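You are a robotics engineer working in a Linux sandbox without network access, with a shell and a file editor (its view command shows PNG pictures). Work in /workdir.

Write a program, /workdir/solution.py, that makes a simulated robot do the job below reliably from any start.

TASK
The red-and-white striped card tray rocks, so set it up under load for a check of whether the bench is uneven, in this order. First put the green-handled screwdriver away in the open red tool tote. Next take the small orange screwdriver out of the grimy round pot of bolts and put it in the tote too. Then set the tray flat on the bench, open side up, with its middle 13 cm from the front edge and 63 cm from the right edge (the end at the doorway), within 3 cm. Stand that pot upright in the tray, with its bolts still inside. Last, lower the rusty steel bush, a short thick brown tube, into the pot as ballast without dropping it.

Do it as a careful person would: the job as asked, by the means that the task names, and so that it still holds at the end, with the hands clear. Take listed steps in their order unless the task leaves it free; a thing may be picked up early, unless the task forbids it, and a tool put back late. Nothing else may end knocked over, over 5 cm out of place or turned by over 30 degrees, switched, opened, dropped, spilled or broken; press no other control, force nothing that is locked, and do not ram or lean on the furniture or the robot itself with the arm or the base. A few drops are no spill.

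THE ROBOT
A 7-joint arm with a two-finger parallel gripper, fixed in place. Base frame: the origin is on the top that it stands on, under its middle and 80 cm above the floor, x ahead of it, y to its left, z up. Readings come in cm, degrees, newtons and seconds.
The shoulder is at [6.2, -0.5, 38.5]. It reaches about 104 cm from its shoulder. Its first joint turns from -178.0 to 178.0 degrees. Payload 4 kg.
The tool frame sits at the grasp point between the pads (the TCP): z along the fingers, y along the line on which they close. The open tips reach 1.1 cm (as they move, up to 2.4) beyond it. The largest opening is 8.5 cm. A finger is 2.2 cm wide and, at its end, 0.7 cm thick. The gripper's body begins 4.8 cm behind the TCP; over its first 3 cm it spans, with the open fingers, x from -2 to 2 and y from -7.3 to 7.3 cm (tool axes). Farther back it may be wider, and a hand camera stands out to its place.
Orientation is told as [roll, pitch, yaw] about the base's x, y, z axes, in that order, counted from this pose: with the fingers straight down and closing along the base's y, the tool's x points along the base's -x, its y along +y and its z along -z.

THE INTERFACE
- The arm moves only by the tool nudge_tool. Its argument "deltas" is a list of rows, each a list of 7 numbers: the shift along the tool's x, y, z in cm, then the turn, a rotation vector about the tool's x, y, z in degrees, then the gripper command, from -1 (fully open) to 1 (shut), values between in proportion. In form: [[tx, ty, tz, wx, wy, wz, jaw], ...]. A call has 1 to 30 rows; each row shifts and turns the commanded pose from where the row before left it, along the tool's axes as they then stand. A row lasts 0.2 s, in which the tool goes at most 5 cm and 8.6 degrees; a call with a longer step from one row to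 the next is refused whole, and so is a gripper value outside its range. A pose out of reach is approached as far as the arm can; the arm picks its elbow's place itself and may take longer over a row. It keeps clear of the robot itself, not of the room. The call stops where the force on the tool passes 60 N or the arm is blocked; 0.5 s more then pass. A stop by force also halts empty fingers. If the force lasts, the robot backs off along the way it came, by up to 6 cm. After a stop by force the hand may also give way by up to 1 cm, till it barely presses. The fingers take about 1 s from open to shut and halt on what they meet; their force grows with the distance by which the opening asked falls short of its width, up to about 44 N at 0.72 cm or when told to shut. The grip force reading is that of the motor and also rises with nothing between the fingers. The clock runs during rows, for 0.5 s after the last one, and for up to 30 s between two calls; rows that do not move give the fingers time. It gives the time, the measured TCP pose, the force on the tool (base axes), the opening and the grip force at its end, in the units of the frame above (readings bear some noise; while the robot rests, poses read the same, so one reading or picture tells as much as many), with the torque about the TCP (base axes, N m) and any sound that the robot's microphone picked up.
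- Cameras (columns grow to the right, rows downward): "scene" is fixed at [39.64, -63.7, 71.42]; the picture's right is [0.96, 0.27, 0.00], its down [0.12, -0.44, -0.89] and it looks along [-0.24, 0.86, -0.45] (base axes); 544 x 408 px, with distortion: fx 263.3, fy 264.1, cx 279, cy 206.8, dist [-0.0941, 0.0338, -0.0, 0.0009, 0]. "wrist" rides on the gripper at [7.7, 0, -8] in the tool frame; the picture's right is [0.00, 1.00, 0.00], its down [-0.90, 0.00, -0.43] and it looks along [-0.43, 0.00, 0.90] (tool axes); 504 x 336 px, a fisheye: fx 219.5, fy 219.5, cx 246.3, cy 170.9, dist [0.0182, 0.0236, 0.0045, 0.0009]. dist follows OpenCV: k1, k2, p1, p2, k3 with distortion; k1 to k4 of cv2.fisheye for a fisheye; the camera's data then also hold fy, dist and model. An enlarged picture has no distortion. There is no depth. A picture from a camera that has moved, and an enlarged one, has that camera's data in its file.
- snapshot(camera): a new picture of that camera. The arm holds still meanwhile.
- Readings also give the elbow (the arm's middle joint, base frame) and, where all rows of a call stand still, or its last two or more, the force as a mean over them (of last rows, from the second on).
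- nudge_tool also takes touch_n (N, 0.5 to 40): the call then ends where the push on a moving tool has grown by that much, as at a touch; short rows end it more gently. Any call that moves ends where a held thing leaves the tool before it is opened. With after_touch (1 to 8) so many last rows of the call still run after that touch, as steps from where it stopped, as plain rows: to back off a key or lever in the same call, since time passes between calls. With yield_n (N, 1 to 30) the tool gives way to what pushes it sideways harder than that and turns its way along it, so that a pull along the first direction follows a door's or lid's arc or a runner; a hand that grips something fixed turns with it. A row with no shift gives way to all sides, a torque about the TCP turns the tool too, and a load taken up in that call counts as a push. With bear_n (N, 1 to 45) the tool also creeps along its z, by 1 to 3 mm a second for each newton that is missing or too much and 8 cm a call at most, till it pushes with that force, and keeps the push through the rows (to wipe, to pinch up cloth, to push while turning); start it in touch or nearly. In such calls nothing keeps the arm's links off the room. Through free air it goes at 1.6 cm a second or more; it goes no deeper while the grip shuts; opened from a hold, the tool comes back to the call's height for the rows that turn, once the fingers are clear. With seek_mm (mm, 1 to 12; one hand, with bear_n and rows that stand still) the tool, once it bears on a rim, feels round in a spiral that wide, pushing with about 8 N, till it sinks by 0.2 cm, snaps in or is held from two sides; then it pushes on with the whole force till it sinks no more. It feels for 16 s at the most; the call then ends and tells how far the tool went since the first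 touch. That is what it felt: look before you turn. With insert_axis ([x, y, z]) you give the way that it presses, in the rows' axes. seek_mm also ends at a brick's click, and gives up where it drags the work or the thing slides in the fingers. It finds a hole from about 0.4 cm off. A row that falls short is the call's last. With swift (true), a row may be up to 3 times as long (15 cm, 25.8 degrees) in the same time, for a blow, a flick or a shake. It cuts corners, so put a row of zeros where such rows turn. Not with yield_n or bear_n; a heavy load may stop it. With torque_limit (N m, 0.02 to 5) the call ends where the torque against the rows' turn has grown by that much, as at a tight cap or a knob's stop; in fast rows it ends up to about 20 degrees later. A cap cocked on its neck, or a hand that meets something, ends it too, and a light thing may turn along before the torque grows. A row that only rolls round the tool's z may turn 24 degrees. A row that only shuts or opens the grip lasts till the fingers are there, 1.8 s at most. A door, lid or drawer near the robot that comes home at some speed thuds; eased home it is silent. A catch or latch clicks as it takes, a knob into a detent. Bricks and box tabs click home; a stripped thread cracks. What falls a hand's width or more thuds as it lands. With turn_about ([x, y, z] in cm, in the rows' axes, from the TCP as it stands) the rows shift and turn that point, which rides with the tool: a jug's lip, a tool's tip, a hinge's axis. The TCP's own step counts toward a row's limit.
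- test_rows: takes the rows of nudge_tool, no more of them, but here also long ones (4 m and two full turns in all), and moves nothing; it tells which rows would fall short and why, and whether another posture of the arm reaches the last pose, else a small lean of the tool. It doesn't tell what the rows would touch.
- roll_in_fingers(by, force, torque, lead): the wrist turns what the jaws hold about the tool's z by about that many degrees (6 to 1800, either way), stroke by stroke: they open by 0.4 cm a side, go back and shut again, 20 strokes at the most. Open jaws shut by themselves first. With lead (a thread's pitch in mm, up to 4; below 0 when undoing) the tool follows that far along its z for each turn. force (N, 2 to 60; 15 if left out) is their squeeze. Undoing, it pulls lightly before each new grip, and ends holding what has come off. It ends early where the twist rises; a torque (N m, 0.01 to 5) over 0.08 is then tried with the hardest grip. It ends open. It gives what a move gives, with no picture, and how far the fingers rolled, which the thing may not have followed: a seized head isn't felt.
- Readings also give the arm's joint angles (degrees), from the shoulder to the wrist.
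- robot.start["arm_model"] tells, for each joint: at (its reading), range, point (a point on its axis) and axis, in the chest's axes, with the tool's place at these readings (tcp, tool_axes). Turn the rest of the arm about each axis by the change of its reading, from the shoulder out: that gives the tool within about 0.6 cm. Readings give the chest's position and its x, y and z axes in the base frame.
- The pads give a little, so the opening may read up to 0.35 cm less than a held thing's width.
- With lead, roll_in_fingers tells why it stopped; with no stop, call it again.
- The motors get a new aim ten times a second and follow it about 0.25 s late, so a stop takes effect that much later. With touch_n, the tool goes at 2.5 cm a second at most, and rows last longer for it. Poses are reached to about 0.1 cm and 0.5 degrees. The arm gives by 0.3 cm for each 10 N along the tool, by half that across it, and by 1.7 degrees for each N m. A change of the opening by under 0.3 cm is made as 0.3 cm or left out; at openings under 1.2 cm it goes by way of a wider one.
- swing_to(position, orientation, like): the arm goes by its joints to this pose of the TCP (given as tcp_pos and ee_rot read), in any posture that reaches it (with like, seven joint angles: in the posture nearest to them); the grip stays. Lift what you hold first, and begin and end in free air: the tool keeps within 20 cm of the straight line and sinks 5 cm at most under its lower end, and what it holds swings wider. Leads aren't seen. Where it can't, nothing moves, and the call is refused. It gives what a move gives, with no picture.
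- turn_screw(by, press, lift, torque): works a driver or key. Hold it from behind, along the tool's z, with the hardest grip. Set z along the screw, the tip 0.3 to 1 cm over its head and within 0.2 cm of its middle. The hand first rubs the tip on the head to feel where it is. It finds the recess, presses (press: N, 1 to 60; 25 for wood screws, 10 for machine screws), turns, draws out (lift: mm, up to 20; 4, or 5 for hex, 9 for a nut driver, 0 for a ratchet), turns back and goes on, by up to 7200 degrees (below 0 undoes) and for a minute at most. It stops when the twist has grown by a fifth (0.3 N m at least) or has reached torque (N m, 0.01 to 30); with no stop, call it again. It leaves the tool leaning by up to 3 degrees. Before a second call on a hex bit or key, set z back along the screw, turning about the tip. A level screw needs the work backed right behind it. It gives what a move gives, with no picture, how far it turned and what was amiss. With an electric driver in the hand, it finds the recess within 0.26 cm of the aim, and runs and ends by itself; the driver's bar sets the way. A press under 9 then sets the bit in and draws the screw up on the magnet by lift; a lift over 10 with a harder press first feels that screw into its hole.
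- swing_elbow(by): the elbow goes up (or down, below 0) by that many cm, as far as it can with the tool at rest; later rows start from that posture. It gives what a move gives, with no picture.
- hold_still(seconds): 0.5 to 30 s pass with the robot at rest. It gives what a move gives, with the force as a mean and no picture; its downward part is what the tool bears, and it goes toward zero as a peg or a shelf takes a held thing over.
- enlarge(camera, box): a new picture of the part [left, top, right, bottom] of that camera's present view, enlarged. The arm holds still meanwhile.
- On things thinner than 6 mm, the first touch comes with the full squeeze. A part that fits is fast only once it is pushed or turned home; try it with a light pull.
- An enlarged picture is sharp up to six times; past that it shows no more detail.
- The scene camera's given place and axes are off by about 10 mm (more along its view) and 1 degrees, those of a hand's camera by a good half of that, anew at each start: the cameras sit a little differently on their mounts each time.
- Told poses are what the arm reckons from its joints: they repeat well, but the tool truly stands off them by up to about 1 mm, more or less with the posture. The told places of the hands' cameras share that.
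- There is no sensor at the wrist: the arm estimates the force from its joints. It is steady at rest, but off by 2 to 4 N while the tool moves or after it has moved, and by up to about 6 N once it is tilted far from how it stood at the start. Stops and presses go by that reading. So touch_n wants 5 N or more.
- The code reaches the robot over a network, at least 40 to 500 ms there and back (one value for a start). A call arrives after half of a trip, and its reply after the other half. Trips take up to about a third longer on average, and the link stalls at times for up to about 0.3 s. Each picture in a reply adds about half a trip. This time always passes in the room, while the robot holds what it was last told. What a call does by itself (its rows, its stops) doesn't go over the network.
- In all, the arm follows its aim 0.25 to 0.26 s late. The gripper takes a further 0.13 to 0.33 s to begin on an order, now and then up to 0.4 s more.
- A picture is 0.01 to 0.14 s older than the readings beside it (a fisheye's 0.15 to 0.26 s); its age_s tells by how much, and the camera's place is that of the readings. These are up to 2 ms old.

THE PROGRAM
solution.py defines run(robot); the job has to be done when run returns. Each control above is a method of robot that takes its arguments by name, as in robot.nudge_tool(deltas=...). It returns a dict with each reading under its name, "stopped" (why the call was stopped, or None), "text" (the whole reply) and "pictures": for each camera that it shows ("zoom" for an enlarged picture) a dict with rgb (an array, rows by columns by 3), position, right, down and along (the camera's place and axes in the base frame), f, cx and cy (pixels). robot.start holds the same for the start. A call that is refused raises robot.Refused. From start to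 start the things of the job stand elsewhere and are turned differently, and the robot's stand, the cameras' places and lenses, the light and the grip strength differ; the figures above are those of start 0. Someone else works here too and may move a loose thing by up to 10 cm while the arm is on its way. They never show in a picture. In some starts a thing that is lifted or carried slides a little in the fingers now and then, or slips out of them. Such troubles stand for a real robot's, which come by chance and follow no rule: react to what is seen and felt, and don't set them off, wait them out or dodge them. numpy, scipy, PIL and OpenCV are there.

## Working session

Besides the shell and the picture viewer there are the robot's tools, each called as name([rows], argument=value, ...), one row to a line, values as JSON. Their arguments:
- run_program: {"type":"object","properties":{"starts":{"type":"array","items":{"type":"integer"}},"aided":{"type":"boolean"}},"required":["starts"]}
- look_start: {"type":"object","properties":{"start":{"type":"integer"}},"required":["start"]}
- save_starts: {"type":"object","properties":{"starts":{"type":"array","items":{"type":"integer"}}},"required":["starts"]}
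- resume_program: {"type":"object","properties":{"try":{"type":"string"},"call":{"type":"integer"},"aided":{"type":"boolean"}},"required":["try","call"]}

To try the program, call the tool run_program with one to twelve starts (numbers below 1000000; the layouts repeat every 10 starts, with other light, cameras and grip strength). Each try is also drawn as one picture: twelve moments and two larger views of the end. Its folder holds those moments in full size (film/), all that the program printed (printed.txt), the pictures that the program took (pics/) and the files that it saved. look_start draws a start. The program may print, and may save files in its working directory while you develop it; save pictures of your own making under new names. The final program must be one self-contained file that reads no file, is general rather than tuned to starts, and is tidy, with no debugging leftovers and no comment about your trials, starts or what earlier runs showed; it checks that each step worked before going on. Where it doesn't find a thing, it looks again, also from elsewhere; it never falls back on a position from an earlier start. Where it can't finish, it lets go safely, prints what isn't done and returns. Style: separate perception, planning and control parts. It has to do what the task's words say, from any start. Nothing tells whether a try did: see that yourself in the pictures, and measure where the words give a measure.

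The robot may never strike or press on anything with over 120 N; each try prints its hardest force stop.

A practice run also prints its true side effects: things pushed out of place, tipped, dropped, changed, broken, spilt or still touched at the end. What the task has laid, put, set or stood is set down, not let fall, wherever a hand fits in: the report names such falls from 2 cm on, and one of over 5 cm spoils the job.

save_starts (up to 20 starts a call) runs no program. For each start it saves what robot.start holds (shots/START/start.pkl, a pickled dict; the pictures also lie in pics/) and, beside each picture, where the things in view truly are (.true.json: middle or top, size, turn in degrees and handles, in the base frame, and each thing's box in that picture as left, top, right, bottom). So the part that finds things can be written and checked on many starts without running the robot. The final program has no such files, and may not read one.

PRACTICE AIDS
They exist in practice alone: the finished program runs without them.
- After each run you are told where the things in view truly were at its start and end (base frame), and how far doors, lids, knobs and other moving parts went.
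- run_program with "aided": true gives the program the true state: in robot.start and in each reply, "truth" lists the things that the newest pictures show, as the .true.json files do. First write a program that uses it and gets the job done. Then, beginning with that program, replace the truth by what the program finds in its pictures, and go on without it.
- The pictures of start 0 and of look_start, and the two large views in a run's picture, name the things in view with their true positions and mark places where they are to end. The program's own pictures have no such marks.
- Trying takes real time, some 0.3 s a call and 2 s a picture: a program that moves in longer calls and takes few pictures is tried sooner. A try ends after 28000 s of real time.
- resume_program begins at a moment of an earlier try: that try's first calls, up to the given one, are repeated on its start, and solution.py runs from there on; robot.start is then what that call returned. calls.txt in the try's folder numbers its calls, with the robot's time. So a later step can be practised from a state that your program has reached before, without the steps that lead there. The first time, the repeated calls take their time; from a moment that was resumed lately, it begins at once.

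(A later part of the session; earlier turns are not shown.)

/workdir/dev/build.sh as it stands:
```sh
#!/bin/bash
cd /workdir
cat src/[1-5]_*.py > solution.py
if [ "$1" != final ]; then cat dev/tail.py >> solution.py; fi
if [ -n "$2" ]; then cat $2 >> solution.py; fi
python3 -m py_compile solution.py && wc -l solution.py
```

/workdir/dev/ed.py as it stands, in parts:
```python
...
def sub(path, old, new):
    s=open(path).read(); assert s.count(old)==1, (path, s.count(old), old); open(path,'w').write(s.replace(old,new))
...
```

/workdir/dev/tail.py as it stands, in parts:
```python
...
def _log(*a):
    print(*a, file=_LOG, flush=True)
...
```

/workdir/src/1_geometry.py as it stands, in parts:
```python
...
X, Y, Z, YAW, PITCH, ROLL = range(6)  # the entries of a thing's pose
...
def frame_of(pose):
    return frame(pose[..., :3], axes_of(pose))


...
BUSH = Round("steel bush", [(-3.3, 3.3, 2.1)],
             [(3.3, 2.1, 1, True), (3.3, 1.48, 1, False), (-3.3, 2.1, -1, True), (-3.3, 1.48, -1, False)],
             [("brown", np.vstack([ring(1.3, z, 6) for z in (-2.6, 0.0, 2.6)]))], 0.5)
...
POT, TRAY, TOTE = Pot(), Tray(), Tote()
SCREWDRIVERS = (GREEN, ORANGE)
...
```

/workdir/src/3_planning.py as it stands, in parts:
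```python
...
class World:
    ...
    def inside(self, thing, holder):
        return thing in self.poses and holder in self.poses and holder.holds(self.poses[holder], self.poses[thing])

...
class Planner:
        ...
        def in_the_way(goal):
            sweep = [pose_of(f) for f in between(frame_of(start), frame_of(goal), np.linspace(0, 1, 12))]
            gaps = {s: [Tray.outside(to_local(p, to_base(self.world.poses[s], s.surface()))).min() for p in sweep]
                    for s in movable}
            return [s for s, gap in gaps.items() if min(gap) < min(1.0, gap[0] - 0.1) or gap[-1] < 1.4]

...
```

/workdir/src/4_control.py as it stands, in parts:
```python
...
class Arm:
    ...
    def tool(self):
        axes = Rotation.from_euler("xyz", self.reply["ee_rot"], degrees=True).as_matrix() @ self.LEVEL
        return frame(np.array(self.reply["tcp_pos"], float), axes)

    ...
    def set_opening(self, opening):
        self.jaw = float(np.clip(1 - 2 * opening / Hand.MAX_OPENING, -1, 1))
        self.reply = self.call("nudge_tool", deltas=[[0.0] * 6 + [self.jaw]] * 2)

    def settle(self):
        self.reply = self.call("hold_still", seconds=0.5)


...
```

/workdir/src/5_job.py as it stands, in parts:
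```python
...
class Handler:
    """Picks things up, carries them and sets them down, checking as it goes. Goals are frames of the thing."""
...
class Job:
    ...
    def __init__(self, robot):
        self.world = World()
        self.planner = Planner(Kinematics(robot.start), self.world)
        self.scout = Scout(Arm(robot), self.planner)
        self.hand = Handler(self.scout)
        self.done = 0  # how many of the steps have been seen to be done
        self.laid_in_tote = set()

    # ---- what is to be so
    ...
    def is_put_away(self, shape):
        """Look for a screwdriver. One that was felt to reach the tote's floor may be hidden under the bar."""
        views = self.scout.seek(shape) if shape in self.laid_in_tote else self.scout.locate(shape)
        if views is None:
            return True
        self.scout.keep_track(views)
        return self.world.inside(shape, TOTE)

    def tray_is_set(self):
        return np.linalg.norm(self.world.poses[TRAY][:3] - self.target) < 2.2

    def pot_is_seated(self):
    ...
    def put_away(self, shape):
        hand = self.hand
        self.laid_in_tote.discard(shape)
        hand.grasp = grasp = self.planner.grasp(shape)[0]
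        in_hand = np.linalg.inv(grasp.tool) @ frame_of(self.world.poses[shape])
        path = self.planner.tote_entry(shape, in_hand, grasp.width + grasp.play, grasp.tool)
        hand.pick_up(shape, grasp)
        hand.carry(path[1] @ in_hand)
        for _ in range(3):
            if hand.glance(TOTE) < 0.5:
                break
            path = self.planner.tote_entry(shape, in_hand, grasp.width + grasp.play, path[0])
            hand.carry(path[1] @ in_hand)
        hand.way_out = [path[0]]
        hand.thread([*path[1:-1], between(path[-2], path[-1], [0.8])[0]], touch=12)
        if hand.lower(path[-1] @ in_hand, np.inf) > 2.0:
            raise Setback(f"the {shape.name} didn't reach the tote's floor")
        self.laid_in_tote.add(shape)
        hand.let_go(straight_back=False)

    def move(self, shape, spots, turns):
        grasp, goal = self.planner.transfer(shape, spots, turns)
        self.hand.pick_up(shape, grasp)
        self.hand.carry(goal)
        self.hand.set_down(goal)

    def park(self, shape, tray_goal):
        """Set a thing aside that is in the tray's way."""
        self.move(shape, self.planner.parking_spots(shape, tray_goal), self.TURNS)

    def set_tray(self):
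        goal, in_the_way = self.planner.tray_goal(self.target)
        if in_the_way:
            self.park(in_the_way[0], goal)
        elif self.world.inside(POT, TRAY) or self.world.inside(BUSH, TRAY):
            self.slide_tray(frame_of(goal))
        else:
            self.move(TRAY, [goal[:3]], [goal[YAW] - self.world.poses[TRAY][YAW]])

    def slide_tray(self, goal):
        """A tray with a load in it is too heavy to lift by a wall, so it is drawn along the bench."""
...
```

```bash
cd /workdir && ls dev dev/old runs && cat dev/tail.py && cat dev/ed.py && cat dev/brief.sh
```

```text
dev:
b1.py
b10.py
b2.py
b3.py
b4.py
b5.py
b6.py
b7.py
b8.py
b9.py
base.py
bolts.pkl
bolts.py
brief.sh
build.sh
cal.py
ed.py
elbow.py
exp_bush.py
fake.py
geo.py
geo2.py
geo3.py
geo4.py
lg.sh
lib.py
m1.py
m2.py
m3.py
mont.py
old
t1.py
t2.py
t3.py
t4.py
t5.py
t6.py
tail.py

dev/old:
src_a
src_b
src_c
src_d

runs:
002_start1
003_start3
004_start3
005_start0
005_start1
005_start12
005_start5
006_start1
007_start1
008_start1
009_start0
009_start2
009_start3
009_start4
010_start10
010_start17
010_start18
010_start22
011_start11
011_start13
011_start6
011_start7
011_start8
011_start9
013_start121
013_start14
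013_start15
013_start23
013_start241
013_start25
013_start32
013_start7
014_start300
014_start301
014_start302
014_start303
014_start304
014_start305
014_start306
014_start307
014_start308
014_start309
015_start308
016_start308
017_start308
018_start304
019_start0
019_start304
020_start0
020_start304
021_start304
022_start12
022_start304
022_start308
022_start402
022_start405
022_start7
023_start304
024_start304
025_start0
025_start304
025_start4
026_start1000
026_start1001
026_start1002
026_start1003
026_start1004
026_start1005
026_start1006
026_start1007
026_start1008
026_start1009
027_start2000
027_start2001
027_start2002
027_start2003
027_start2004
027_start2005
027_start2006
027_start2007
027_start2008
027_start2009
027_start2014
027_start2017


# ---------------- development logging
import pickle as _pk, time as _tm, traceback as _tb
np.set_printoptions(suppress=True, precision=2, linewidth=220)
_LOG = open("log.txt", "w"); _VIEWS = []; _ST = {"truth": {}, "n": 0, "t0": _tm.time()}
_NAMES = {"green screwdriver": GREEN, "small orange screwdriver": ORANGE, "striped card tray": TRAY, "grimy bolt pot": POT, "rusty steel bush": BUSH, "open red tool tote": TOTE}
def _log(*a):
    print(*a, file=_LOG, flush=True)
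def _centre(shape, pose):
    off = {GREEN: 5.45, ORANGE: 2.6, TRAY: 1.05, POT: 3.3, BUSH: 0, TOTE: 9}[shape]
    return to_base(pose, (0, 0, off))
def _s(shape, s):
    if s is None: return "None"
    t = _ST["truth"].get(shape)
    e = "" if t is None else f" ERR {_centre(shape, s.pose) - t['centre']} tyaw {t['yaw']} ttilt {t['tilt']}/{tilt_of(s.pose):.0f}"
    return f"{s.pose} e{s.edges:.2f} c{s.colour:.2f} s{s.seen:.2f}{e}"
class _Proxy:
    def __init__(s, r): s._r = r; s.start = r.start; s.Refused = r.Refused
    def __getattr__(s, name):
        f = getattr(s._r, name)
        def call(**k):
            try: r = f(**k)
            except s.Refused as e:
                _log("   REFUSED", name, e); raise
            _ST["n"] += 1
            for t in r.get("truth") or []:
                if t["name"] in _NAMES and "centre" in t:
                    sh = _NAMES[t["name"]]; o = _ST["truth"].get(sh); H = _ST.get("hand")
                    if H is not None and H.held is sh:
                        ax = Rotation.from_euler("xyz", r["ee_rot"], degrees=True).as_matrix() @ Arm.LEVEL if "ee_rot" in r else None
                        if ax is not None:
                            rel = (np.array(t["centre"]) - r["tcp_pos"]) @ ax
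                            if _ST.get("rel") is None or np.abs(rel - _ST["rel"]).max() > 0.3:
                                _log(f"      truth in hand {rel} at {t['centre']} tilt {t['tilt']}"); _ST["rel"] = rel
                    elif o and (np.abs(np.subtract(o["centre"], t["centre"])).max() > 0.25 or abs(o["tilt"] - t["tilt"]) > 1):
                        _log(f"      truth {t['name']}: {o['centre']} -> {t['centre']} yaw {t['yaw']} tilt {t['tilt']}")
                    _ST["truth"][_NAMES[t["name"]]] = t
            if name == "enlarge":
                _ST["last_truth"] = r.get("truth")
            elif name != "hold_still":
                _log(f"   #{_ST['n']} {name[:5]} {len(k.get('deltas', []))} {k.get('touch_n', '')} t{r['time']} p{r['tcp_pos']} r{r['ee_rot']} F{r['force']} w{r['gripper_width']}/{r['gripper_force']} q {[round(q) for q in r['joint angles'][1:]]}", (r["stopped"] or "")[:40], r.get("sound") or r.get("sounds") or "")
                if r["stopped"] and "as much as was asked" not in r["stopped"]: _log("      TEXT", r["stopped"])
            return r
        return call
_View = View
class View(_View):
    def __init__(s, picture, tool, opening, mount, gains):
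        super().__init__(picture, tool, opening, mount, gains)
        s.id = len(_VIEWS)
        _VIEWS.append(dict(picture=picture, tool=tool, opening=opening, mount=mount, gains=gains, truth=_ST.get("last_truth"), call=_ST["n"]))
def _wrap_find(name):
    f = globals()[name]
    def g(*a, **k):
        t = _tm.process_time(); r = f(*a, **k)
        shape = a[0] if not isinstance(a[0], list) else {"find_tote": TOTE, "find_tray": TRAY, "find_pot": POT}.get(name, BUSH)
        views = a[0] if isinstance(a[0], list) else a[1] if isinstance(a[1], list) else [a[1]]
        _log(f" {name} {shape.name} v{[v.id for v in views]} {_s(shape, r)} {_tm.process_time() - t:.1f}s")
        return r
    globals()[name] = g
for _n in [n for n in list(globals()) if n.startswith("find_") and n not in ("find_bench", "find_border", "find_bolts")]: _wrap_find(_n)
def _wrap_method(cls, name, result=True):
    f = getattr(cls, name)
    def fmt(x):
        if hasattr(x, "name"): return x.name
        if isinstance(x, Grasp): return f"Grasp({pose_of(x.tool)[:3]} z{x.tool[:3,2]} x{x.tool[:3,0]} c{x.cost:.1f})"
        if isinstance(x, np.ndarray): return f"F({x[:3,3]} z{x[:3,2]})" if x.shape == (4, 4) else str(x) if x.size < 8 else "arr"
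        if isinstance(x, (tuple, list)): return "(" + ", ".join(map(fmt, x)) + ")"
        if isinstance(x, float): return f"{x:.2f}"
        return str(x)[:60]
    def g(s, *a, **k):
        t = _tm.process_time()
        if not result and name not in ("withdraw", "check_grip", "thread"): _log(f"{name.upper()} {fmt(a)}")
        try: r = f(s, *a, **k)
        except Setback as e:
            if not getattr(e, "logged", 0): _log(f"!! SETBACK in {name}: {e}"); e.logged = 1
            raise
        if result: _log(f" {name} {fmt(a[:1])} -> {fmt(r)} {_tm.process_time() - t:.1f}s")
        return r
    setattr(cls, name, g)
for _c, _ns, _r in ((Job, "put_away park set_tray stand_pot lower_bush slide_tray", False), (Handler, "take_hold set_down let_go recover thread withdraw carry check_grip", False), (Handler, "lower", True),
                    (Scout, "locate survey search swing_out", False), (Scout, "in_hand glance", True), (Planner, "transfer tray_goal parking_spots tote_path", True)):
    for _n in _ns.split():
        if hasattr(_c, _n): _wrap_method(_c, _n, _r)
_fb, _cb = find_bench, colour_balance
def find_bench(*a):
    r = _fb(*a); _log(" bench", r); return r
def colour_balance(*a):
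    r = _cb(*a); _log(" gains", r); return r
_convincing = convincing
def convincing(shape, s, *a, **k):
    r = _convincing(shape, s, *a, **k)
    import sys
    who = sys._getframe(1).f_code.co_name
    if False: _log(f"  conv[{who}] {shape.name} {r} {_s(shape, s)}")
    return r
_hi = Handler.__init__
def _hinit(s, *a): _hi(s, *a); _ST["hand"] = s
Handler.__init__ = _hinit
_run = run
def run(robot):
    try: _run(_Proxy(robot))
    except Exception:
        _log(_tb.format_exc()); print(_tb.format_exc()[-600:])
    finally:
        _log("real", round(_tm.time() - _ST["t0"]), "cpu", round(_tm.process_time()))
        _pk.dump(_VIEWS, open("views.pkl", "wb"))
G,P,L,C,J='/workdir/src/1_geometry.py','/workdir/src/2_perception.py','/workdir/src/3_planning.py','/workdir/src/4_control.py','/workdir/src/5_job.py'
def sub(path, old, new):
    s=open(path).read(); assert s.count(old)==1, (path, s.count(old), old); open(path,'w').write(s.replace(old,new))
def between(path, a, b, new):
    s=open(path).read(); assert s.count(a)==1,(path,s.count(a),a); i=s.index(a); j=s.index(b,i+1) if b else len(s); open(path,'w').write(s[:i]+new+s[j:])
#!/bin/bash
# notable lines of runs
for r in "$@"; do for d in /workdir/runs/$r*; do echo "=== $(basename $d) $(tail -1 $d/log.txt)"
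python3 - $d/log.txt <<'P'
import sys,re
for l in open(sys.argv[1]):
    l=l.rstrip(); show=False
    if 'SETBACK' in l or 'REFUSED' in l or 'TEXT' in l or 'Traceback' in l or l.startswith(('SEARCH','SLIDE','PARK (pot')): show=True
    m=re.match(r' glance \(.*\) -> ([\d.]+)',l)
    if m and float(m.group(1))>0.4: show=True
    m=re.match(r' lower .* -> (-?[\d.]+)',l)
    if m and float(m.group(1))>0.4: show=True
    m=re.match(r' find_(again|in_hand) .* e([-\d.]+) c([\d.]+)',l)
    if m and (float(m.group(2))<0.55 or float(m.group(3))<0.45): show=True
    m=re.match(r' +truth (.*): (\[.*\]) -> (\[.*\])',l)
    if m and (max(abs(a-b) for a,b in zip(eval(m.group(2)),eval(m.group(3))))>0.7 or 'bush' in l): show=True
    m=re.match(r' +#\d+ .* q (\[.*\])',l)
    if m:
        q=eval(m.group(1)); fl=abs(q[3])>110
        if fl!=globals().get('was',False): show=True
        was=fl
    if show: print(l[:170])
P
done; done
```

```bash
cd /workdir && cp -r src dev/old/src_e && python3 - <<'E'
exec(open('/workdir/dev/ed.py').read())
sub(J,"""        self.laid_in_tote = set()
""","""        self.placed = set()  # the things that the hand has set down where they belong
""")
sub(J,"if shape in self.laid_in_tote else","if shape in self.placed else")
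sub(J,"self.laid_in_tote.discard(shape)","self.placed.discard(shape)")
sub(J,"self.laid_in_tote.add(shape)","self.placed.add(shape)")
sub(J,"""        return np.linalg.norm(self.world.poses[TRAY][:3] - self.target) < 2.2
""","""        return TRAY in self.placed and np.linalg.norm(self.world.poses[TRAY][:3] - self.target) < 2.2
""")
sub(J,"""        if in_the_way:
            self.park(in_the_way[0], goal)
        elif self.world.inside(POT, TRAY) or self.world.inside(BUSH, TRAY):
            self.slide_tray(frame_of(goal))
        else:
            self.move(TRAY, [goal[:3]], [goal[YAW] - self.world.poses[TRAY][YAW]])
""","""        if in_the_way:
            return self.park(in_the_way[0], goal)
        if self.world.inside(POT, TRAY) or self.world.inside(BUSH, TRAY):
            self.slide_tray(frame_of(goal))
        else:
            self.move(TRAY, [goal[:3]], [goal[YAW] - self.world.poses[TRAY][YAW]])
        self.placed.add(TRAY)
""")
E
cat > dev/inject.py <<'E'


# ---------------- development: let each thing go once while it is carried
import random as _rnd
_dropped = set(); _inj = {"on": False}
_carry0, _follow0 = Handler.carry, Arm.follow
def _carry(s, goal):
    if s.held not in _dropped:
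        _inj.update(on=True, count=0, at=_rnd.choice([1, 2, 3, 4, 5] if s.held in SCREWDRIVERS else [1, 2, 3]), shape=s.held)
    try: return _carry0(s, goal)
    finally: _inj["on"] = False
def _follow(s, path, pace, touch=None):
    _follow0(s, path, pace, touch)
    if _inj["on"]:
        _inj["count"] += 1
        if _inj["count"] == _inj["at"]:
            _dropped.add(_inj["shape"]); _log("TEXT INJECT DROP", _inj["shape"].name, _inj["at"], s.tool[:3, 3])
            s.set_opening(s.opening + (1.2 if _inj["shape"] in SCREWDRIVERS else 0.5)); s.settle(); s.settle(); s.set_opening(0.0)
Handler.carry, Arm.follow = _carry, _follow
E
dev/build.sh dev dev/inject.py
```

```text
1999 solution.py
```

run_program(starts=[0,1,2,3], aided=true)

```text
start 0: the program ran to its end; ended at 934 s after 508 calls; force stops 0; side effects: none; picture: runs/028_start0/film.png
truly, at the start (base frame, cm): green screwdriver middle [15.9, 23.0, 2.5], turned 135.0 degrees; open red tool tote middle [64.5, 65.8, 9.0], turned 53.0 degrees; small orange screwdriver middle [45.3, 38.2, 3.1], turned 60.0 degrees; striped card tray middle [23.0, 15.9, 1.1], turned 135.0 degrees; bench front strip top [32.5, 33.9, 0.0], turned 45.0 degrees; grimy bolt pot middle [45.3, 38.2, 3.3], turned 45.0 degrees; striped card tray top [23.0, 15.9, 0.2], turned 135.0 degrees; rusty steel bush middle [20.6, 32.7, 3.3], turned 156.0 degrees
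truly, at the end (base frame, cm): open red tool tote middle [64.5, 65.8, 9.0], turned 53.0 degrees; striped card tray middle [32.2, 33.8, 1.0], turned 135.0 degrees; bench front strip top [32.5, 33.9, 0.0], turned 45.0 degrees; grimy bolt pot middle [32.1, 33.5, 3.7], turned 45.0 degrees; striped card tray top [32.2, 33.8, 0.2], turned 135.0 degrees; rusty steel bush middle [30.3, 32.0, 5.6], turned 138.0 degrees; dark bolt middle [30.7, 34.7, 1.6], turned 42.0 degrees; dark bolt middle [30.6, 32.4, 1.5], turned 49.0 degrees; dark bolt middle [32.3, 31.4, 1.6], turned 44.0 degrees; thread tape spool middle [31.5, 59.0, 1.3], turned 55.0 degrees; black-lidded gas reducer middle [23.7, 70.7, 5.8], turned -57.0 degrees; teal solenoid coil middle [39.3, 67.0, 2.5], turned 10.0 degrees; floral cloth middle [0.3, 45.3, 0.4], its own corners [[-1.3, 17.6, 0.1], [26.9, 48.1, 0.1], [2.6, 72.3, 0.1], [-26.3, 41.2, 0.1]], 84% lying open
Setback: the green screwdriver has been moved
Setback: the green screwdriver slipped out of the fingers
Setback: the orange screwdriver slipped out of the fingers
Setback: the steel bush isn't where it was
Setback: the arm stopped on its way (stopped in row 3: the held thing left the tool; the commanded pose is now the measured one)
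Setback: the pot of bolts slipped out of the fingers
The job is done.

start 1: the program ran to its end; ended at 197 s after 126 calls; force stops 0; side effects: screwdriver was dropped, not set down; green screwdriver was let fall 7 cm into its place; picture: runs/028_start1/film.png
truly, at the start (base frame, cm): green screwdriver middle [42.4, 9.4, 2.5], turned 90.0 degrees; open red tool tote middle [88.0, 1.0, 9.0], turned 0.0 degrees; small orange screwdriver middle [59.1, -5.0, 3.1], turned 15.0 degrees; striped card tray middle [42.4, -0.6, 1.1], turned 90.0 degrees; bench front strip top [47.0, 1.0, 0.0], turned 0.0 degrees; grimy bolt pot middle [59.0, -5.0, 3.3], turned 0.0 degrees; striped card tray top [42.4, -0.6, 0.2], turned 90.0 degrees; rusty steel bush middle [61.0, 5.5, 3.3], turned 165.0 degrees
truly, at the end (base frame, cm): green screwdriver middle [55.4, 6.2, 1.2], turned 75.0 degrees; open red tool tote middle [88.0, 1.0, 9.0], turned 0.0 degrees; small orange screwdriver middle [59.1, -5.0, 3.1], turned 15.0 degrees; striped card tray middle [42.4, -0.6, 1.1], turned 90.0 degrees; bench front strip top [47.0, 1.0, 0.0], turned 0.0 degrees; grimy bolt pot middle [59.0, -5.0, 3.3], turned 0.0 degrees; striped card tray top [42.4, -0.6, 0.2], turned 90.0 degrees; rusty steel bush middle [61.0, 5.5, 3.3], turned 165.0 degrees; dark bolt middle [59.1, -3.3, 1.2], turned -3.0 degrees; dark bolt middle [57.5, -5.0, 1.2], turned 4.0 degrees; dark bolt middle [57.9, -6.8, 1.2], turned 0.0 degrees; thread tape spool middle [64.0, 19.5, 1.3], turned 10.0 degrees; black knurled idle screw middle [68.0, 25.7, 11.2], turned -102.0 degrees; floral cloth middle [32.2, 31.8, 0.4], its own corners [[11.6, 13.4, 0.1], [53.0, 14.9, 0.1], [53.0,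 49.3, 0.1], [10.6, 47.7, 0.1]], 84% lying open; black-lidded gas reducer middle [66.7, 33.3, 5.8], turned -102.0 degrees; teal solenoid coil middle [75.2, 19.5, 2.5], turned -35.0 degrees
Setback: the green screwdriver slipped out of the fingers
Setback: there is no room to grasp the green screwdriver
Setback: there is no room to grasp the green screwdriver
Setback: there is no room to grasp the green screwdriver
Setback: there is no room to grasp the green screwdriver
Setback: there is no room to grasp the green screwdriver
Not done: green screwdriver in the tote; orange screwdriver in the tote; tray at its place; pot upright in the tray; bush in the pot

start 2: the program ran to its end; ended at 838 s after 446 calls; force stops 0; side effects: none; picture: runs/028_start2/film.png
truly, at the start (base frame, cm): green screwdriver middle [14.3, 25.7, 2.5], turned 135.0 degrees; open red tool tote middle [61.5, 62.9, 9.0], turned 45.0 degrees; small orange screwdriver middle [45.4, 38.2, 3.1], turned 60.0 degrees; striped card tray middle [21.4, 18.6, 1.1], turned 135.0 degrees; bench front strip top [32.5, 33.9, 0.0], turned 45.0 degrees; grimy bolt pot middle [45.3, 38.2, 3.3], turned 45.0 degrees; striped card tray top [21.4, 18.6, 0.2], turned 135.0 degrees; rusty steel bush middle [31.7, 47.5, 3.3], turned -135.0 degrees
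truly, at the end (base frame, cm): green screwdriver middle [60.8, 61.8, 1.5], turned 105.0 degrees; open red tool tote middle [61.5, 62.9, 9.0], turned 45.0 degrees; small orange screwdriver middle [54.8, 57.9, 0.9], turned 61.0 degrees; striped card tray middle [32.8, 34.3, 1.0], turned 135.0 degrees; bench front strip top [32.5, 33.9, 0.0], turned 45.0 degrees; grimy bolt pot middle [32.9, 34.6, 3.7], turned 46.0 degrees; striped card tray top [32.8, 34.3, 0.2], turned 135.0 degrees; rusty steel bush middle [34.5, 35.7, 4.5], turned -128.0 degrees; dark bolt middle [31.4, 33.4, 1.5], turned 51.0 degrees; dark bolt middle [31.2, 36.0, 1.5], turned 42.0 degrees; dark bolt middle [33.1, 32.1, 1.6], turned 45.0 degrees; thread tape spool middle [31.5, 59.0, 1.3], turned 55.0 degrees; floral cloth middle [0.3, 45.3, 0.4], its own corners [[-1.2, 17.6, 0.1], [26.9, 48.1, 0.1], [2.6, 72.3, 0.1], [-26.3, 41.2, 0.1]], 84% lying open; black knurled idle screw middle [30.0, 66.3, 11.2], turned -57.0 degrees; black-lidded gas reducer middle [23.7, 70.7, 5.8], turned -57.0 degrees; teal solenoid coil middle [39.4, 67.0, 2.5], turned 10.0 degrees
Setback: the green screwdriver slipped out of the fingers
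Setback: the orange screwdriver slipped out of the fingers
Setback: the card tray slipped out of the fingers
Setback: the pot of bolts slipped out of the fingers
Setback: the steel bush slipped out of the fingers
The job is done.

start 3: the program ran to its end; ended at 211 s after 118 calls; force stops 0; side effects: green screwdriver was let fall 5 cm into its place; picture: runs/028_start3/film.png
truly, at the start (base frame, cm): green screwdriver middle [29.9, 5.8, 2.5], turned 90.0 degrees; open red tool tote middle [88.0, 1.0, 9.0], turned 0.0 degrees; small orange screwdriver middle [59.1, -5.0, 3.1], turned 15.0 degrees; striped card tray middle [29.9, -4.2, 1.1], turned 90.0 degrees; bench front strip top [47.0, 1.0, 0.0], turned 0.0 degrees; grimy bolt pot middle [59.0, -5.0, 3.3], turned 0.0 degrees; striped card tray top [29.9, -4.2, 0.2], turned 90.0 degrees; rusty steel bush middle [43.6, -3.7, 3.3], turned 136.0 degrees; black knurled idle screw middle [68.0, 25.7, 11.2], turned -102.0 degrees; black-lidded gas reducer middle [66.7, 33.3, 5.8], turned -102.0 degrees; floral cloth middle [32.2, 31.8, 0.4], its own corners [[11.6, 13.4, 0.1], [53.0, 14.9, 0.1], [53.0, 49.3, 0.1], [10.6, 47.7, 0.1]], 84% lying open
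truly, at the end (base frame, cm): green screwdriver middle [32.0, 5.6, 2.4], turned 91.0 degrees; open red tool tote middle [88.0, 1.0, 9.0], turned 0.0 degrees; small orange screwdriver middle [59.1, -5.0, 3.1], turned 15.0 degrees; striped card tray middle [29.9, -4.1, 1.1], turned 90.0 degrees; bench front strip top [47.0, 1.0, 0.0], turned 0.0 degrees; grimy bolt pot middle [59.0, -5.0, 3.3], turned 0.0 degrees; striped card tray top [29.9, -4.1, 0.2], turned 90.0 degrees; rusty steel bush middle [43.6, -3.7, 3.3], turned 136.0 degrees; floral cloth middle [32.2, 31.8, 0.4], its own corners [[11.6, 13.4, 0.1], [53.0, 14.9, 0.1], [53.0, 49.3, 0.1], [10.6, 47.7, 0.1]], 84% lying open; dark bolt middle [59.1, -3.3, 1.2], turned -3.0 degrees; thread tape spool middle [64.0, 19.5, 1.3], turned 10.0 degrees; black knurled idle screw middle [68.0, 25.7, 11.2], turned -102.0 degrees; black-lidded gas reducer middle [66.7, 33.3, 5.8], turned -102.0 degrees
Setback: the green screwdriver slipped out of the fingers
Setback: there is no room to grasp the green screwdriver
Setback: there is no room to grasp the green screwdriver
Setback: there is no room to grasp the green screwdriver
Setback: there is no room to grasp the green screwdriver
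Setback: there is no room to grasp the green screwdriver
Not done: green screwdriver in the tote; orange screwdriver in the tote; tray at its place; pot upright in the tray; bush in the pot
```

View /workdir/runs/028_start1/film.png

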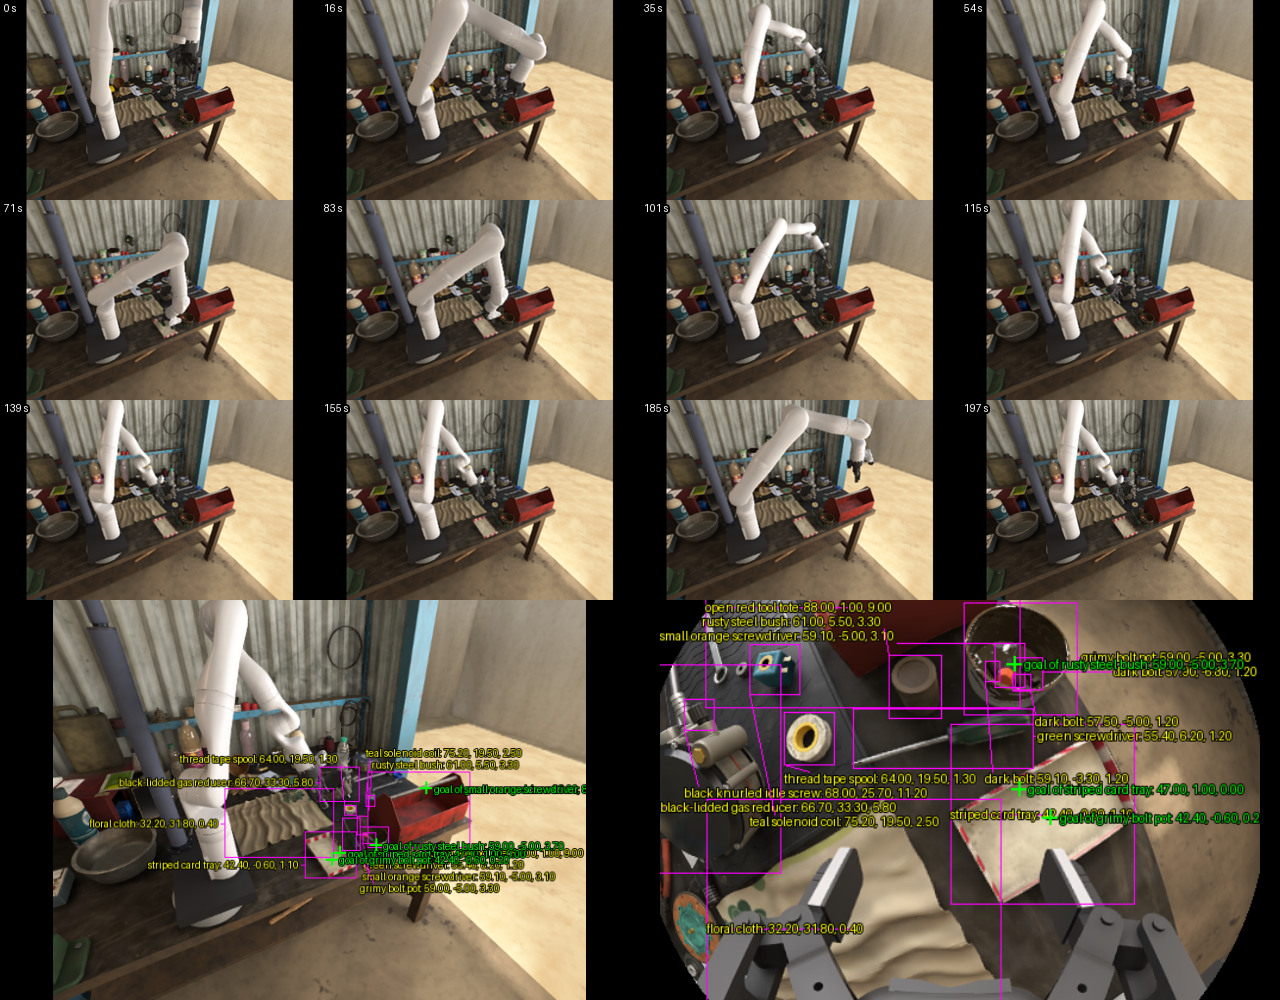

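```bash
cd /workdir && for s in 1 3; do echo == $s; grep -n -A14 "INJECT" runs/028_start$s/log.txt | cut -c1-220 | grep -v "#" ; grep "find_screwdriver green" runs/028_start$s/log.txt | tail -3 | cut -c1-220; done; cat dev/lib.py | head -50
```

```text
== 1
46:TEXT INJECT DROP green screwdriver 5 [47.82  2.28  9.39]
47-      truth in hand [ 0.42 -6.8   9.69] at [55.4, 6.2, 1.2] tilt 150
50-      truth in hand [-0.65 -2.06 10.16] at [55.4, 6.2, 1.2] tilt 150
52-      truth in hand [ 1.18 -2.01 13.08] at [55.4, 6.2, 1.2] tilt 150
54-!! SETBACK in check_grip: the green screwdriver slipped out of the fingers
55-RECOVER ()
57-LOCATE (tool tote)
60- find_tote tool tote v[10, 11] [87.92  1.15  0.    0.05  0.    0.  ] e0.93 c0.72 s1.00 ERR [-0.08  0.15  0.  ] tyaw 0.0 ttilt 0/0 0.4s
 find_screwdriver green screwdriver v[20, 21] [53.67  1.13  2.66 74.49 93.34  0.  ] e0.61 c0.63 s1.00 ERR [-0.28  0.18  1.15] tyaw 75.0 ttilt 150/93 0.6s
 find_screwdriver green screwdriver v[24, 25] [53.83  1.14  1.93 74.42 93.    0.  ] e0.69 c0.73 s1.00 ERR [-0.11  0.18  0.45] tyaw 75.0 ttilt 150/93 0.7s
 find_screwdriver green screwdriver v[28, 29] [53.83  1.16  1.95 74.46 92.87  0.  ] e0.67 c0.74 s1.00 ERR [-0.11  0.2   0.48] tyaw 75.0 ttilt 150/93 0.7s
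== 3
45:TEXT INJECT DROP green screwdriver 3 [31.7  -0.13  8.5 ]
46-      truth in hand [-1.12 -0.1   8.27] at [32.0, 5.6, 2.4] tilt 30
49-      truth in hand [ 1.14 -0.17 11.37] at [32.0, 5.6, 2.4] tilt 30
51-!! SETBACK in check_grip: the green screwdriver slipped out of the fingers
52-RECOVER ()
54-LOCATE (tool tote)
57- find_tote tool tote v[10, 11] [88.06  1.08  0.   -0.05  0.    0.  ] e0.93 c0.60 s1.00 ERR [0.06 0.08 0.  ] tyaw 0.0 ttilt 0/0 0.4s
58-LOCATE (green screwdriver)
 find_screwdriver green screwdriver v[20, 21] [31.67  0.43  1.66 91.14 89.99  0.  ] e0.55 c0.96 s1.00 ERR [-0.44  0.28 -0.74] tyaw 91.0 ttilt 30/90 0.6s
 find_screwdriver green screwdriver v[24, 25] [31.74  0.25  1.29 91.63 88.52  0.  ] e0.65 c0.69 s1.00 ERR [-0.42  0.1  -0.97] tyaw 91.0 ttilt 30/89 0.8s
 find_screwdriver green screwdriver v[28, 29] [32.03  0.39  1.93 90.4  84.68  0.  ] e0.75 c0.62 s1.00 ERR [-0.01  0.22  0.04] tyaw 91.0 ttilt 30/85 0.8s
import sys,pickle,time,glob,os
os.chdir('/workdir')
exec(''.join(open(f).read() for f in sorted(glob.glob('src/[1-3]_*.py'))))
sys.path.insert(0,'dev'); from mont import mont
np.set_printoptions(suppress=True,precision=2,linewidth=200)
NAMES={"green screwdriver": GREEN, "small orange screwdriver": ORANGE, "striped card tray": TRAY, "grimy bolt pot": POT, "rusty steel bush": BUSH, "open red tool tote": TOTE}
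def rundir(r): return r if os.path.isdir(r) else sorted(glob.glob(f'runs/{r}*'))[-1]
def load(r):
    L=pickle.load(open(rundir(r)+'/views.pkl','rb')); m=L[-1]['mount']; V=[]
    for i,l in enumerate(L):
        v=View(l['picture'],l['tool'],l['opening'],m,L[-1].get('gains',np.ones(3))); v.id=i; v.tool=l['tool']; v.opening=l['opening']; v.call=l['call']
        v.truth={NAMES[t['name']]:t for t in (l['truth'] or []) if t['name'] in NAMES and 'centre' in t}; V.append(v)
    return V
def centre(shape,pose): return to_base(pose,(0,0,{GREEN:5.45,ORANGE:2.6,TRAY:1.05,POT:3.3,BUSH:0,TOTE:9}[shape]))
def draw(v,items=(),k=1,gamma=0.8):
    im=(255*(v.rgb[...,::-1]/255.)**gamma).astype(np.uint8); im=cv2.resize(im,None,fx=k,fy=k,interpolation=cv2.INTER_CUBIC)
    for (shape,f),c in zip(items,[(0,255,0),(255,0,255),(0,255,255),(255,255,0)]):
        f=frame_of(np.array(f,float)) if np.ndim(f)==1 else f
        p,t,s=shape.outline(((v.eye-f[:3,3])@f[:3,:3])[None])
        for q in v.project(carried(f,p[0][s[0]])): cv2.circle(im,tuple(np.round((q+.5)*k-.5).astype(int)),1,c,-1)
    cv2.putText(im,'v%d'%v.id,(5,40),0,.6,(0,255,255),1)
    return im
def show(s): return None if s is None else f"{s.pose} e{s.edges:.2f} c{s.colour:.2f} s{s.seen:.2f}"
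import re
def surveys():
    for d in sorted(glob.glob('runs/*')):
        if not os.path.exists(d+'/views.pkl') or not os.path.exists(d+'/log.txt'): continue
        ls=[l for l in open(d+'/log.txt') if l.startswith(' find_tote') and re.search(r'v\[(\d+, ){5,}',l)]
        if not ls: continue
        V=load(d)
        for l in ls[:2]:
            ids=eval(re.search(r'v(\[.*?\])',l).group(1)); pose=np.array(re.search(r'\] \[(.*?)\]',l).group(1).split(),float)
            vs=[V[i] for i in ids]
            n=int(d.split('start')[1]); yaw=45 if azimuth_of(pose)>22 else 0
            yield d,vs,pose,turn(UP,yaw)@(105 if n%10==8 else 110,-12,0),yaw
if __name__=='__main__':
    V=load(sys.argv[1]); ids=[int(a) for a in sys.argv[3:]] or range(len(V))
    mont([draw(V[i]) for i in ids],min(len(ids),int(sys.argv[2])),'view/a.png',min(1,3.6/int(sys.argv[2])),False)
```

```bash
cd /workdir && grep -v "^   #" runs/028_start3/log.txt | cut -c1-200 | head -70; cat dev/fake.py | head -60
```

```text
SURVEY ()
SWING_OUT (32.51)
SWING_OUT (3.25)
 find_tote tool tote v[1, 4, 5, 2, 3, 6] [88.1   1.1   0.    0.02  0.    0.  ] e0.91 c0.72 s1.00 ERR [0.1 0.1 0. ] tyaw 0.0 ttilt 0/0 1.4s
 bench (Bench(corner=array([110.16, -11.97,   0.  ]), azimuth=np.float64(-0.060961966771636095)), 0.7278233358511207)
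 gains [0.93 0.93 0.98]
 find_tray card tray v[2, 3, 6] [ 29.14  -4.11   0.   -90.15   0.     0.  ] e0.69 c0.69 s1.00 ERR [-0.76  0.09 -0.05] tyaw 90.0 ttilt 0/0 1.7s
 find_pot pot of bolts v[2, 3, 6] [59.15 -4.95  0.01  0.    0.    0.  ] e0.84 c0.94 s1.00 ERR [0.15 0.05 0.01] tyaw 0.0 ttilt 0/0 1.7s
 find_standing_bush steel bush v[2, 3, 6] [43.74 -3.64  3.35  0.    0.    0.  ] e0.89 c0.93 s1.00 ERR [0.14 0.06 0.05] tyaw 136.0 ttilt 0/0 1.6s
 find_screwdriver green screwdriver v[2, 3, 6] [30.03  0.72  2.08 95.96 98.32  0.  ] e0.86 c0.97 s1.00 ERR [-0.43  0.28 -1.21] tyaw 90.0 ttilt 4/98 0.6s
 find_screwdriver orange screwdriver v[2, 3, 6] [ 57.72  -3.05   4.45 -49.47 130.52   0.  ] e0.57 c0.79 s1.00 ERR [-0.09  0.45 -0.34] tyaw 15.0 ttilt 58/131 0.6s
LOCATE (green screwdriver)
 find_screwdriver green screwdriver v[7, 8] [29.99  0.72  2.05 90.1  85.66  0.  ] e0.84 c1.00 s1.00 ERR [ 0.08  0.35 -0.03] tyaw 90.0 ttilt 4/86 0.7s
PUT_AWAY (green screwdriver)
 tote_path (green screwdriver) -> (0.25, 0.80, (F([83.22 -7.43 27.52] z[ 0.43 -0.1  -0.9 ]), F([83.22 -7.43 17.52] z[ 0.43 -0.1  -0.9 ]), F([81.61 -6.32 14.7 ] z[ 0.41  0.03 -0.91]), F([79.61 -4.07 11
TAKE_HOLD (green screwdriver, Grasp([29.99 -0.11  3.18] z[-0.    0.59 -0.81] x[ 0.   -0.81 -0.59] c0.4))
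 find_again green screwdriver v[9] [30.02  1.02  2.05 90.1  85.66  0.  ] e0.50 c0.99 s1.00 ERR [ 0.11  0.65 -0.03] tyaw 90.0 ttilt 4/86 0.1s
 glance (green screwdriver) -> 0.30 0.2s
      truth in hand [-4.09  0.    3.93] at [30.0, 5.8, 3.7] tilt 4
CARRY (F([83.81 -7.57 16.26] z[ 0.9   0.38 -0.2 ]))
TEXT INJECT DROP green screwdriver 3 [31.7  -0.13  8.5 ]
      truth in hand [-1.12 -0.1   8.27] at [32.0, 5.6, 2.4] tilt 30
      truth in hand [ 1.14 -0.17 11.37] at [32.0, 5.6, 2.4] tilt 30
!! SETBACK in check_grip: the green screwdriver slipped out of the fingers
RECOVER ()
LOCATE (tool tote)
 find_tote tool tote v[10, 11] [88.06  1.08  0.   -0.05  0.    0.  ] e0.93 c0.60 s1.00 ERR [0.06 0.08 0.  ] tyaw 0.0 ttilt 0/0 0.4s
LOCATE (green screwdriver)
 find_screwdriver green screwdriver v[12, 13] [32.21  0.32  2.4  91.52 87.54  0.  ] e0.75 c0.67 s1.00 ERR [0.06 0.17 0.24] tyaw 91.0 ttilt 30/88 0.7s
PUT_AWAY (green screwdriver)
!! SETBACK in put_away: there is no room to grasp the green screwdriver
RECOVER ()
LOCATE (tool tote)
 find_tote tool tote v[14, 15] [88.07  1.07  0.   -0.04  0.    0.  ] e0.93 c0.60 s1.00 ERR [ 0.07  0.07 -0.  ] tyaw 0.0 ttilt 0/0 0.4s
LOCATE (green screwdriver)
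 find_screwdriver green screwdriver v[16, 17] [31.73  0.24  1.19 91.72 88.56  0.  ] e0.66 c0.68 s1.00 ERR [-0.44  0.09 -1.08] tyaw 91.0 ttilt 30/89 1.0s
PUT_AWAY (green screwdriver)
!! SETBACK in put_away: there is no room to grasp the green screwdriver
RECOVER ()
LOCATE (tool tote)
 find_tote tool tote v[18, 19] [88.07  1.08  0.   -0.01  0.    0.  ] e0.93 c0.60 s1.00 ERR [0.07 0.08 0.  ] tyaw 0.0 ttilt 0/0 0.4s
LOCATE (green screwdriver)
 find_screwdriver green screwdriver v[20, 21] [31.67  0.43  1.66 91.14 89.99  0.  ] e0.55 c0.96 s1.00 ERR [-0.44  0.28 -0.74] tyaw 91.0 ttilt 30/90 0.6s
PUT_AWAY (green screwdriver)
!! SETBACK in put_away: there is no room to grasp the green screwdriver
RECOVER ()
LOCATE (tool tote)
 find_tote tool tote v[22, 23] [88.09  1.08  0.   -0.02  0.    0.  ] e0.93 c0.60 s1.00 ERR [0.09 0.08 0.  ] tyaw 0.0 ttilt 0/0 0.4s
LOCATE (green screwdriver)
 find_screwdriver green screwdriver v[24, 25] [31.74  0.25  1.29 91.63 88.52  0.  ] e0.65 c0.69 s1.00 ERR [-0.42  0.1  -0.97] tyaw 91.0 ttilt 30/89 0.8s
PUT_AWAY (green screwdriver)
!! SETBACK in put_away: there is no room to grasp the green screwdriver
RECOVER ()
LOCATE (tool tote)
 find_tote tool tote v[26, 27] [88.08  1.1   0.   -0.06  0.    0.  ] e0.93 c0.60 s1.00 ERR [0.08 0.1  0.  ] tyaw 0.0 ttilt 0/0 0.4s
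LOCATE (green screwdriver)
 find_screwdriver green screwdriver v[28, 29] [32.03  0.39  1.93 90.4  84.68  0.  ] e0.75 c0.62 s1.00 ERR [-0.01  0.22  0.04] tyaw 91.0 ttilt 30/85 0.8s
PUT_AWAY (green screwdriver)
!! SETBACK in put_away: there is no room to grasp the green screwdriver
RECOVER ()
real 254 cpu 24
"""Kinematic dry run of the job with perfect perception."""
import sys,pickle,time,glob,os,json
os.chdir('/workdir')
exec(''.join(open(f).read() for f in sorted(glob.glob('src/[1-5]_*.py'))))
np.set_printoptions(suppress=True,precision=1,linewidth=200)
NAMES={"green screwdriver": GREEN, "small orange screwdriver": ORANGE, "striped card tray": TRAY, "grimy bolt pot": POT, "rusty steel bush": BUSH, "open red tool tote": TOTE}
def layout(n):
    st=pickle.load(open(f'shots/{n}/start.pkl','rb')); T={}
    for f in glob.glob(f'shots/{n}/**/*.true.json',recursive=True):
        d=json.load(open(f)); d=d if isinstance(d,list) else d.get('things',d)
        for t in d: T.setdefault(t['name'],t)
    yaw=T['grimy bolt pot']['yaw']; P={}
    for name,sh in NAMES.items():
        c=np.array(T[name]['centre'],float); y=T[name]['yaw']
        if sh is GREEN: p=np.r_[c,y,86,0]; p[:3]=to_base(p,-5.45*UP)
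        elif sh is ORANGE: p=np.r_[c,yaw-51,122.5,0]; p[:3]=to_base(p,-2.6*UP)
        elif sh is BUSH: p=np.r_[c,0,0,0]
        else: p=np.r_[c[:2],0,(yaw+wrap(y-yaw,180) if sh is TOTE else y if sh is TRAY else 0),0,0]
        P[sh]=p
    corner=turn(UP,yaw)@(105 if n%10==8 else 110,-12,0)
    return st,P,Bench(corner,yaw)
class Robot:
    class Refused(Exception): pass
    def __init__(s,st,P,verbose=False):
        s.start=st; s.P=P; s.K=Kinematics(st); s.w=8.5; s.held=None; s.n=0; s.pics=0; s.worst={}; s.verbose=verbose
        s.T=frame(60*heading(azimuth_of(P[TOTE]))+40*UP,fingers_down(azimuth_of(P[TOTE]))); s.start=dict(st,**s.reply()); s.hook=lambda:None
    def reply(s,stopped=None):
        return dict(tcp_pos=s.T[:3,3].copy(),ee_rot=Rotation.from_matrix(s.T[:3,:3]@Arm.LEVEL).as_euler('xyz',degrees=True),gripper_width=s.w,stopped=stopped,**{'joint angles':s.K.joints(s.T)[0]})
    def note(s,k,v):
        if v<s.worst.get(k,(99,))[0]: s.worst[k]=(round(float(v),2),s.n)
    def nudge_tool(s,deltas,touch_n=None):
        s.n+=1; h=s.job.hand
        for d in deltas:
            assert np.linalg.norm(d[:3])<=5 and np.linalg.norm(d[3:6])<=8.6
            s.T=s.T@frame(np.array(d[:3]),Rotation.from_rotvec(d[3:6],degrees=True).as_matrix())
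            w=(1-d[6])/2*8.5
            if w<0.01:
                if s.held is None and s.w>0.01:
                    sh=min((k for k in s.P if k is not TOTE),key=lambda k:abs(k.distance(to_local(s.P[k],carried(s.T,np.array([[0,0,1.0]]))))[0]+(0.5*k.radius if k in(GREEN,ORANGE,BUSH) else 0)))
                    if sh.distance(to_local(s.P[sh],carried(s.T,np.array([[0,0,1.0]]))))[0]<0.6:
                        s.held=sh; s.ih=np.linalg.inv(s.T)@frame_of(s.P[sh]); s.w=h.grasp.width
                        s.riders={k:np.linalg.inv(s.T)@frame_of(s.P[k]) for k in (POT,BUSH) if sh in (TRAY,POT) and k is not sh and sh.holds(s.P[sh],s.P[k])}
                    else: s.w=0
            else: s.held=None; s.w=w
            if s.held:
                s.P[s.held]=pose_of(s.T@s.ih)
                for k,f in s.riders.items(): s.P[k]=pose_of(s.T@f)
                low=carried(s.T@s.ih,s.held.surface())[:,2].min(); s.note('high-'+s.held.name[:5],(3 if s.held in (TRAY,POT) else 9 if s.held is BUSH else 16)-low)
                floor={POT:0.4*Tray.holds(s.P[TRAY],s.P[POT]),BUSH:1.9*Pot.holds(s.P[POT],s.P[BUSH])}.get(s.held,0.0)
                if touch_n and low<floor-0.01 and (s.T[:3,:3]@d[:3])[2]<-0.05: return s.reply('touch')
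            s.note('bend',s.K.joints(s.T)[0][5]-10); s.note('comfort',s.K.comfort(s.T)); s.note('q7',175-abs(s.K.joints(s.T)[0][6]))
            pts=carried(s.T,Hand.points(round(s.w,1))); s.note('bench',pts[:,2].min())
            for k,p in list(s.P.items())+[(STAND,np.zeros(6)),(TALL_CLUTTER,s.job.world.poses[TALL_CLUTTER] if s.job.world.bench else np.r_[999,999,0,0,0,0])]:
                if k is not s.held and not (s.w<0.01): s.note('hand-'+getattr(k,'name','fixed')[:5],k.distance(to_local(p,pts)).min())
        s.hook()
        return s.reply()
    def hold_still(s,seconds): s.n+=1; return s.reply()
    def swing_elbow(s,by): return s.reply()
class Dummy:
    def hide_behind(s,p): pass
```

```bash
cd /workdir && tail -n +60 dev/fake.py; grep -h "truth .*->" runs/0{13,14,22,27,28}*/log.txt | python3 -c "
import sys,re
for l in sys.stdin:
    m=re.match(r' +truth (.*): (\[.*\]) -> (\[.*\])(.*)',l)
    a,b=eval(m.group(2)),eval(m.group(3))
    if abs(a[2]-b[2])<1.5 and 2<((a[0]-b[0])**2+(a[1]-b[1])**2)**.5<12: print(l.strip())
" | head -50
```

```text
    def hide_behind(s,p): pass
def play(n,setup=None,verbose=False):
    st,P,bench=layout(n); R=Robot(st,P,verbose); job=R.job=Job(R); g=globals()
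    def shoot(self,points): R.pics+=1; d=Dummy(); d.c=np.mean(points,axis=0); d.r=np.linalg.norm(points-d.c,axis=1).max(); return d
    Camera.shoot=shoot
    S=lambda sh:Sighting(frame_of(P[sh]),.9,.9,1)
    g['find']=lambda sh,views,c,r: S(sh) if np.linalg.norm(P[sh][:2]-c[:2])<r and np.linalg.norm(P[sh][:2]-views[0].c[:2])<views[0].r+2 else None
    g['find_bolts']=lambda v,p: [np.r_[p[:3]+turn(UP,bench.azimuth)@(x,y,1.1),bench.azimuth,90,0] for x,y in ((.1,1.7),(-1.5,0),(-1,-1.8))]
    g['find_bush_in_pot']=lambda v,p: None
    g['find_again']=lambda sh,v,p,r: S(sh) if np.linalg.norm(P[sh][:2]-p[:2])<r else Sighting(frame_of(p),0,0,1)
    g['find_in_hand']=lambda sh,*a: S(sh)
    g['assess']=lambda sh,v,at: Sighting(at,.9*(np.linalg.norm(at[:3,3]-P[sh][:3])<0.5),.9,1)
    def survey(self): self.world.set_bench(bench); self.world.poses.update({k:v.copy() for k,v in P.items()})
    Scout.survey=survey
    if setup: setup(R,P,bench)
    t=time.time(); left=job.do()
    print(n,'bush',(P[BUSH]-P[POT])[:3]@turn(UP,bench.azimuth),'LEFT' if left else 'ok',left or '',f'calls {R.n} pics {R.pics} {time.time()-t:.0f}s',{k:v for k,v in R.worst.items() if v[0]<(5 if k in('comfort','q7') else 0.3)},flush=True)
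    return R
if __name__=='__main__':
    for n in map(int,sys.argv[1:]): play(n)
truth striped card tray: [29.9, -4.2, 1.1] -> [36.0, -1.5, 1.0] yaw 92.0 tilt 0
truth rusty steel bush: [34.9, 47.2, 3.3] -> [40.3, 54.9, 3.3] yaw 143.0 tilt 0
truth rusty steel bush: [20.6, 32.7, 3.3] -> [25.1, 31.6, 3.3] yaw 151.0 tilt 0
truth rusty steel bush: [48.5, 3.7, 3.3] -> [43.4, 6.1, 3.3] yaw 5.0 tilt 0
truth striped card tray: [40.6, -4.1, 1.1] -> [45.3, 0.8, 1.1] yaw 91.0 tilt 0
truth rusty steel bush: [20.6, 32.7, 3.3] -> [28.7, 35.0, 3.3] yaw 141.0 tilt 0
```

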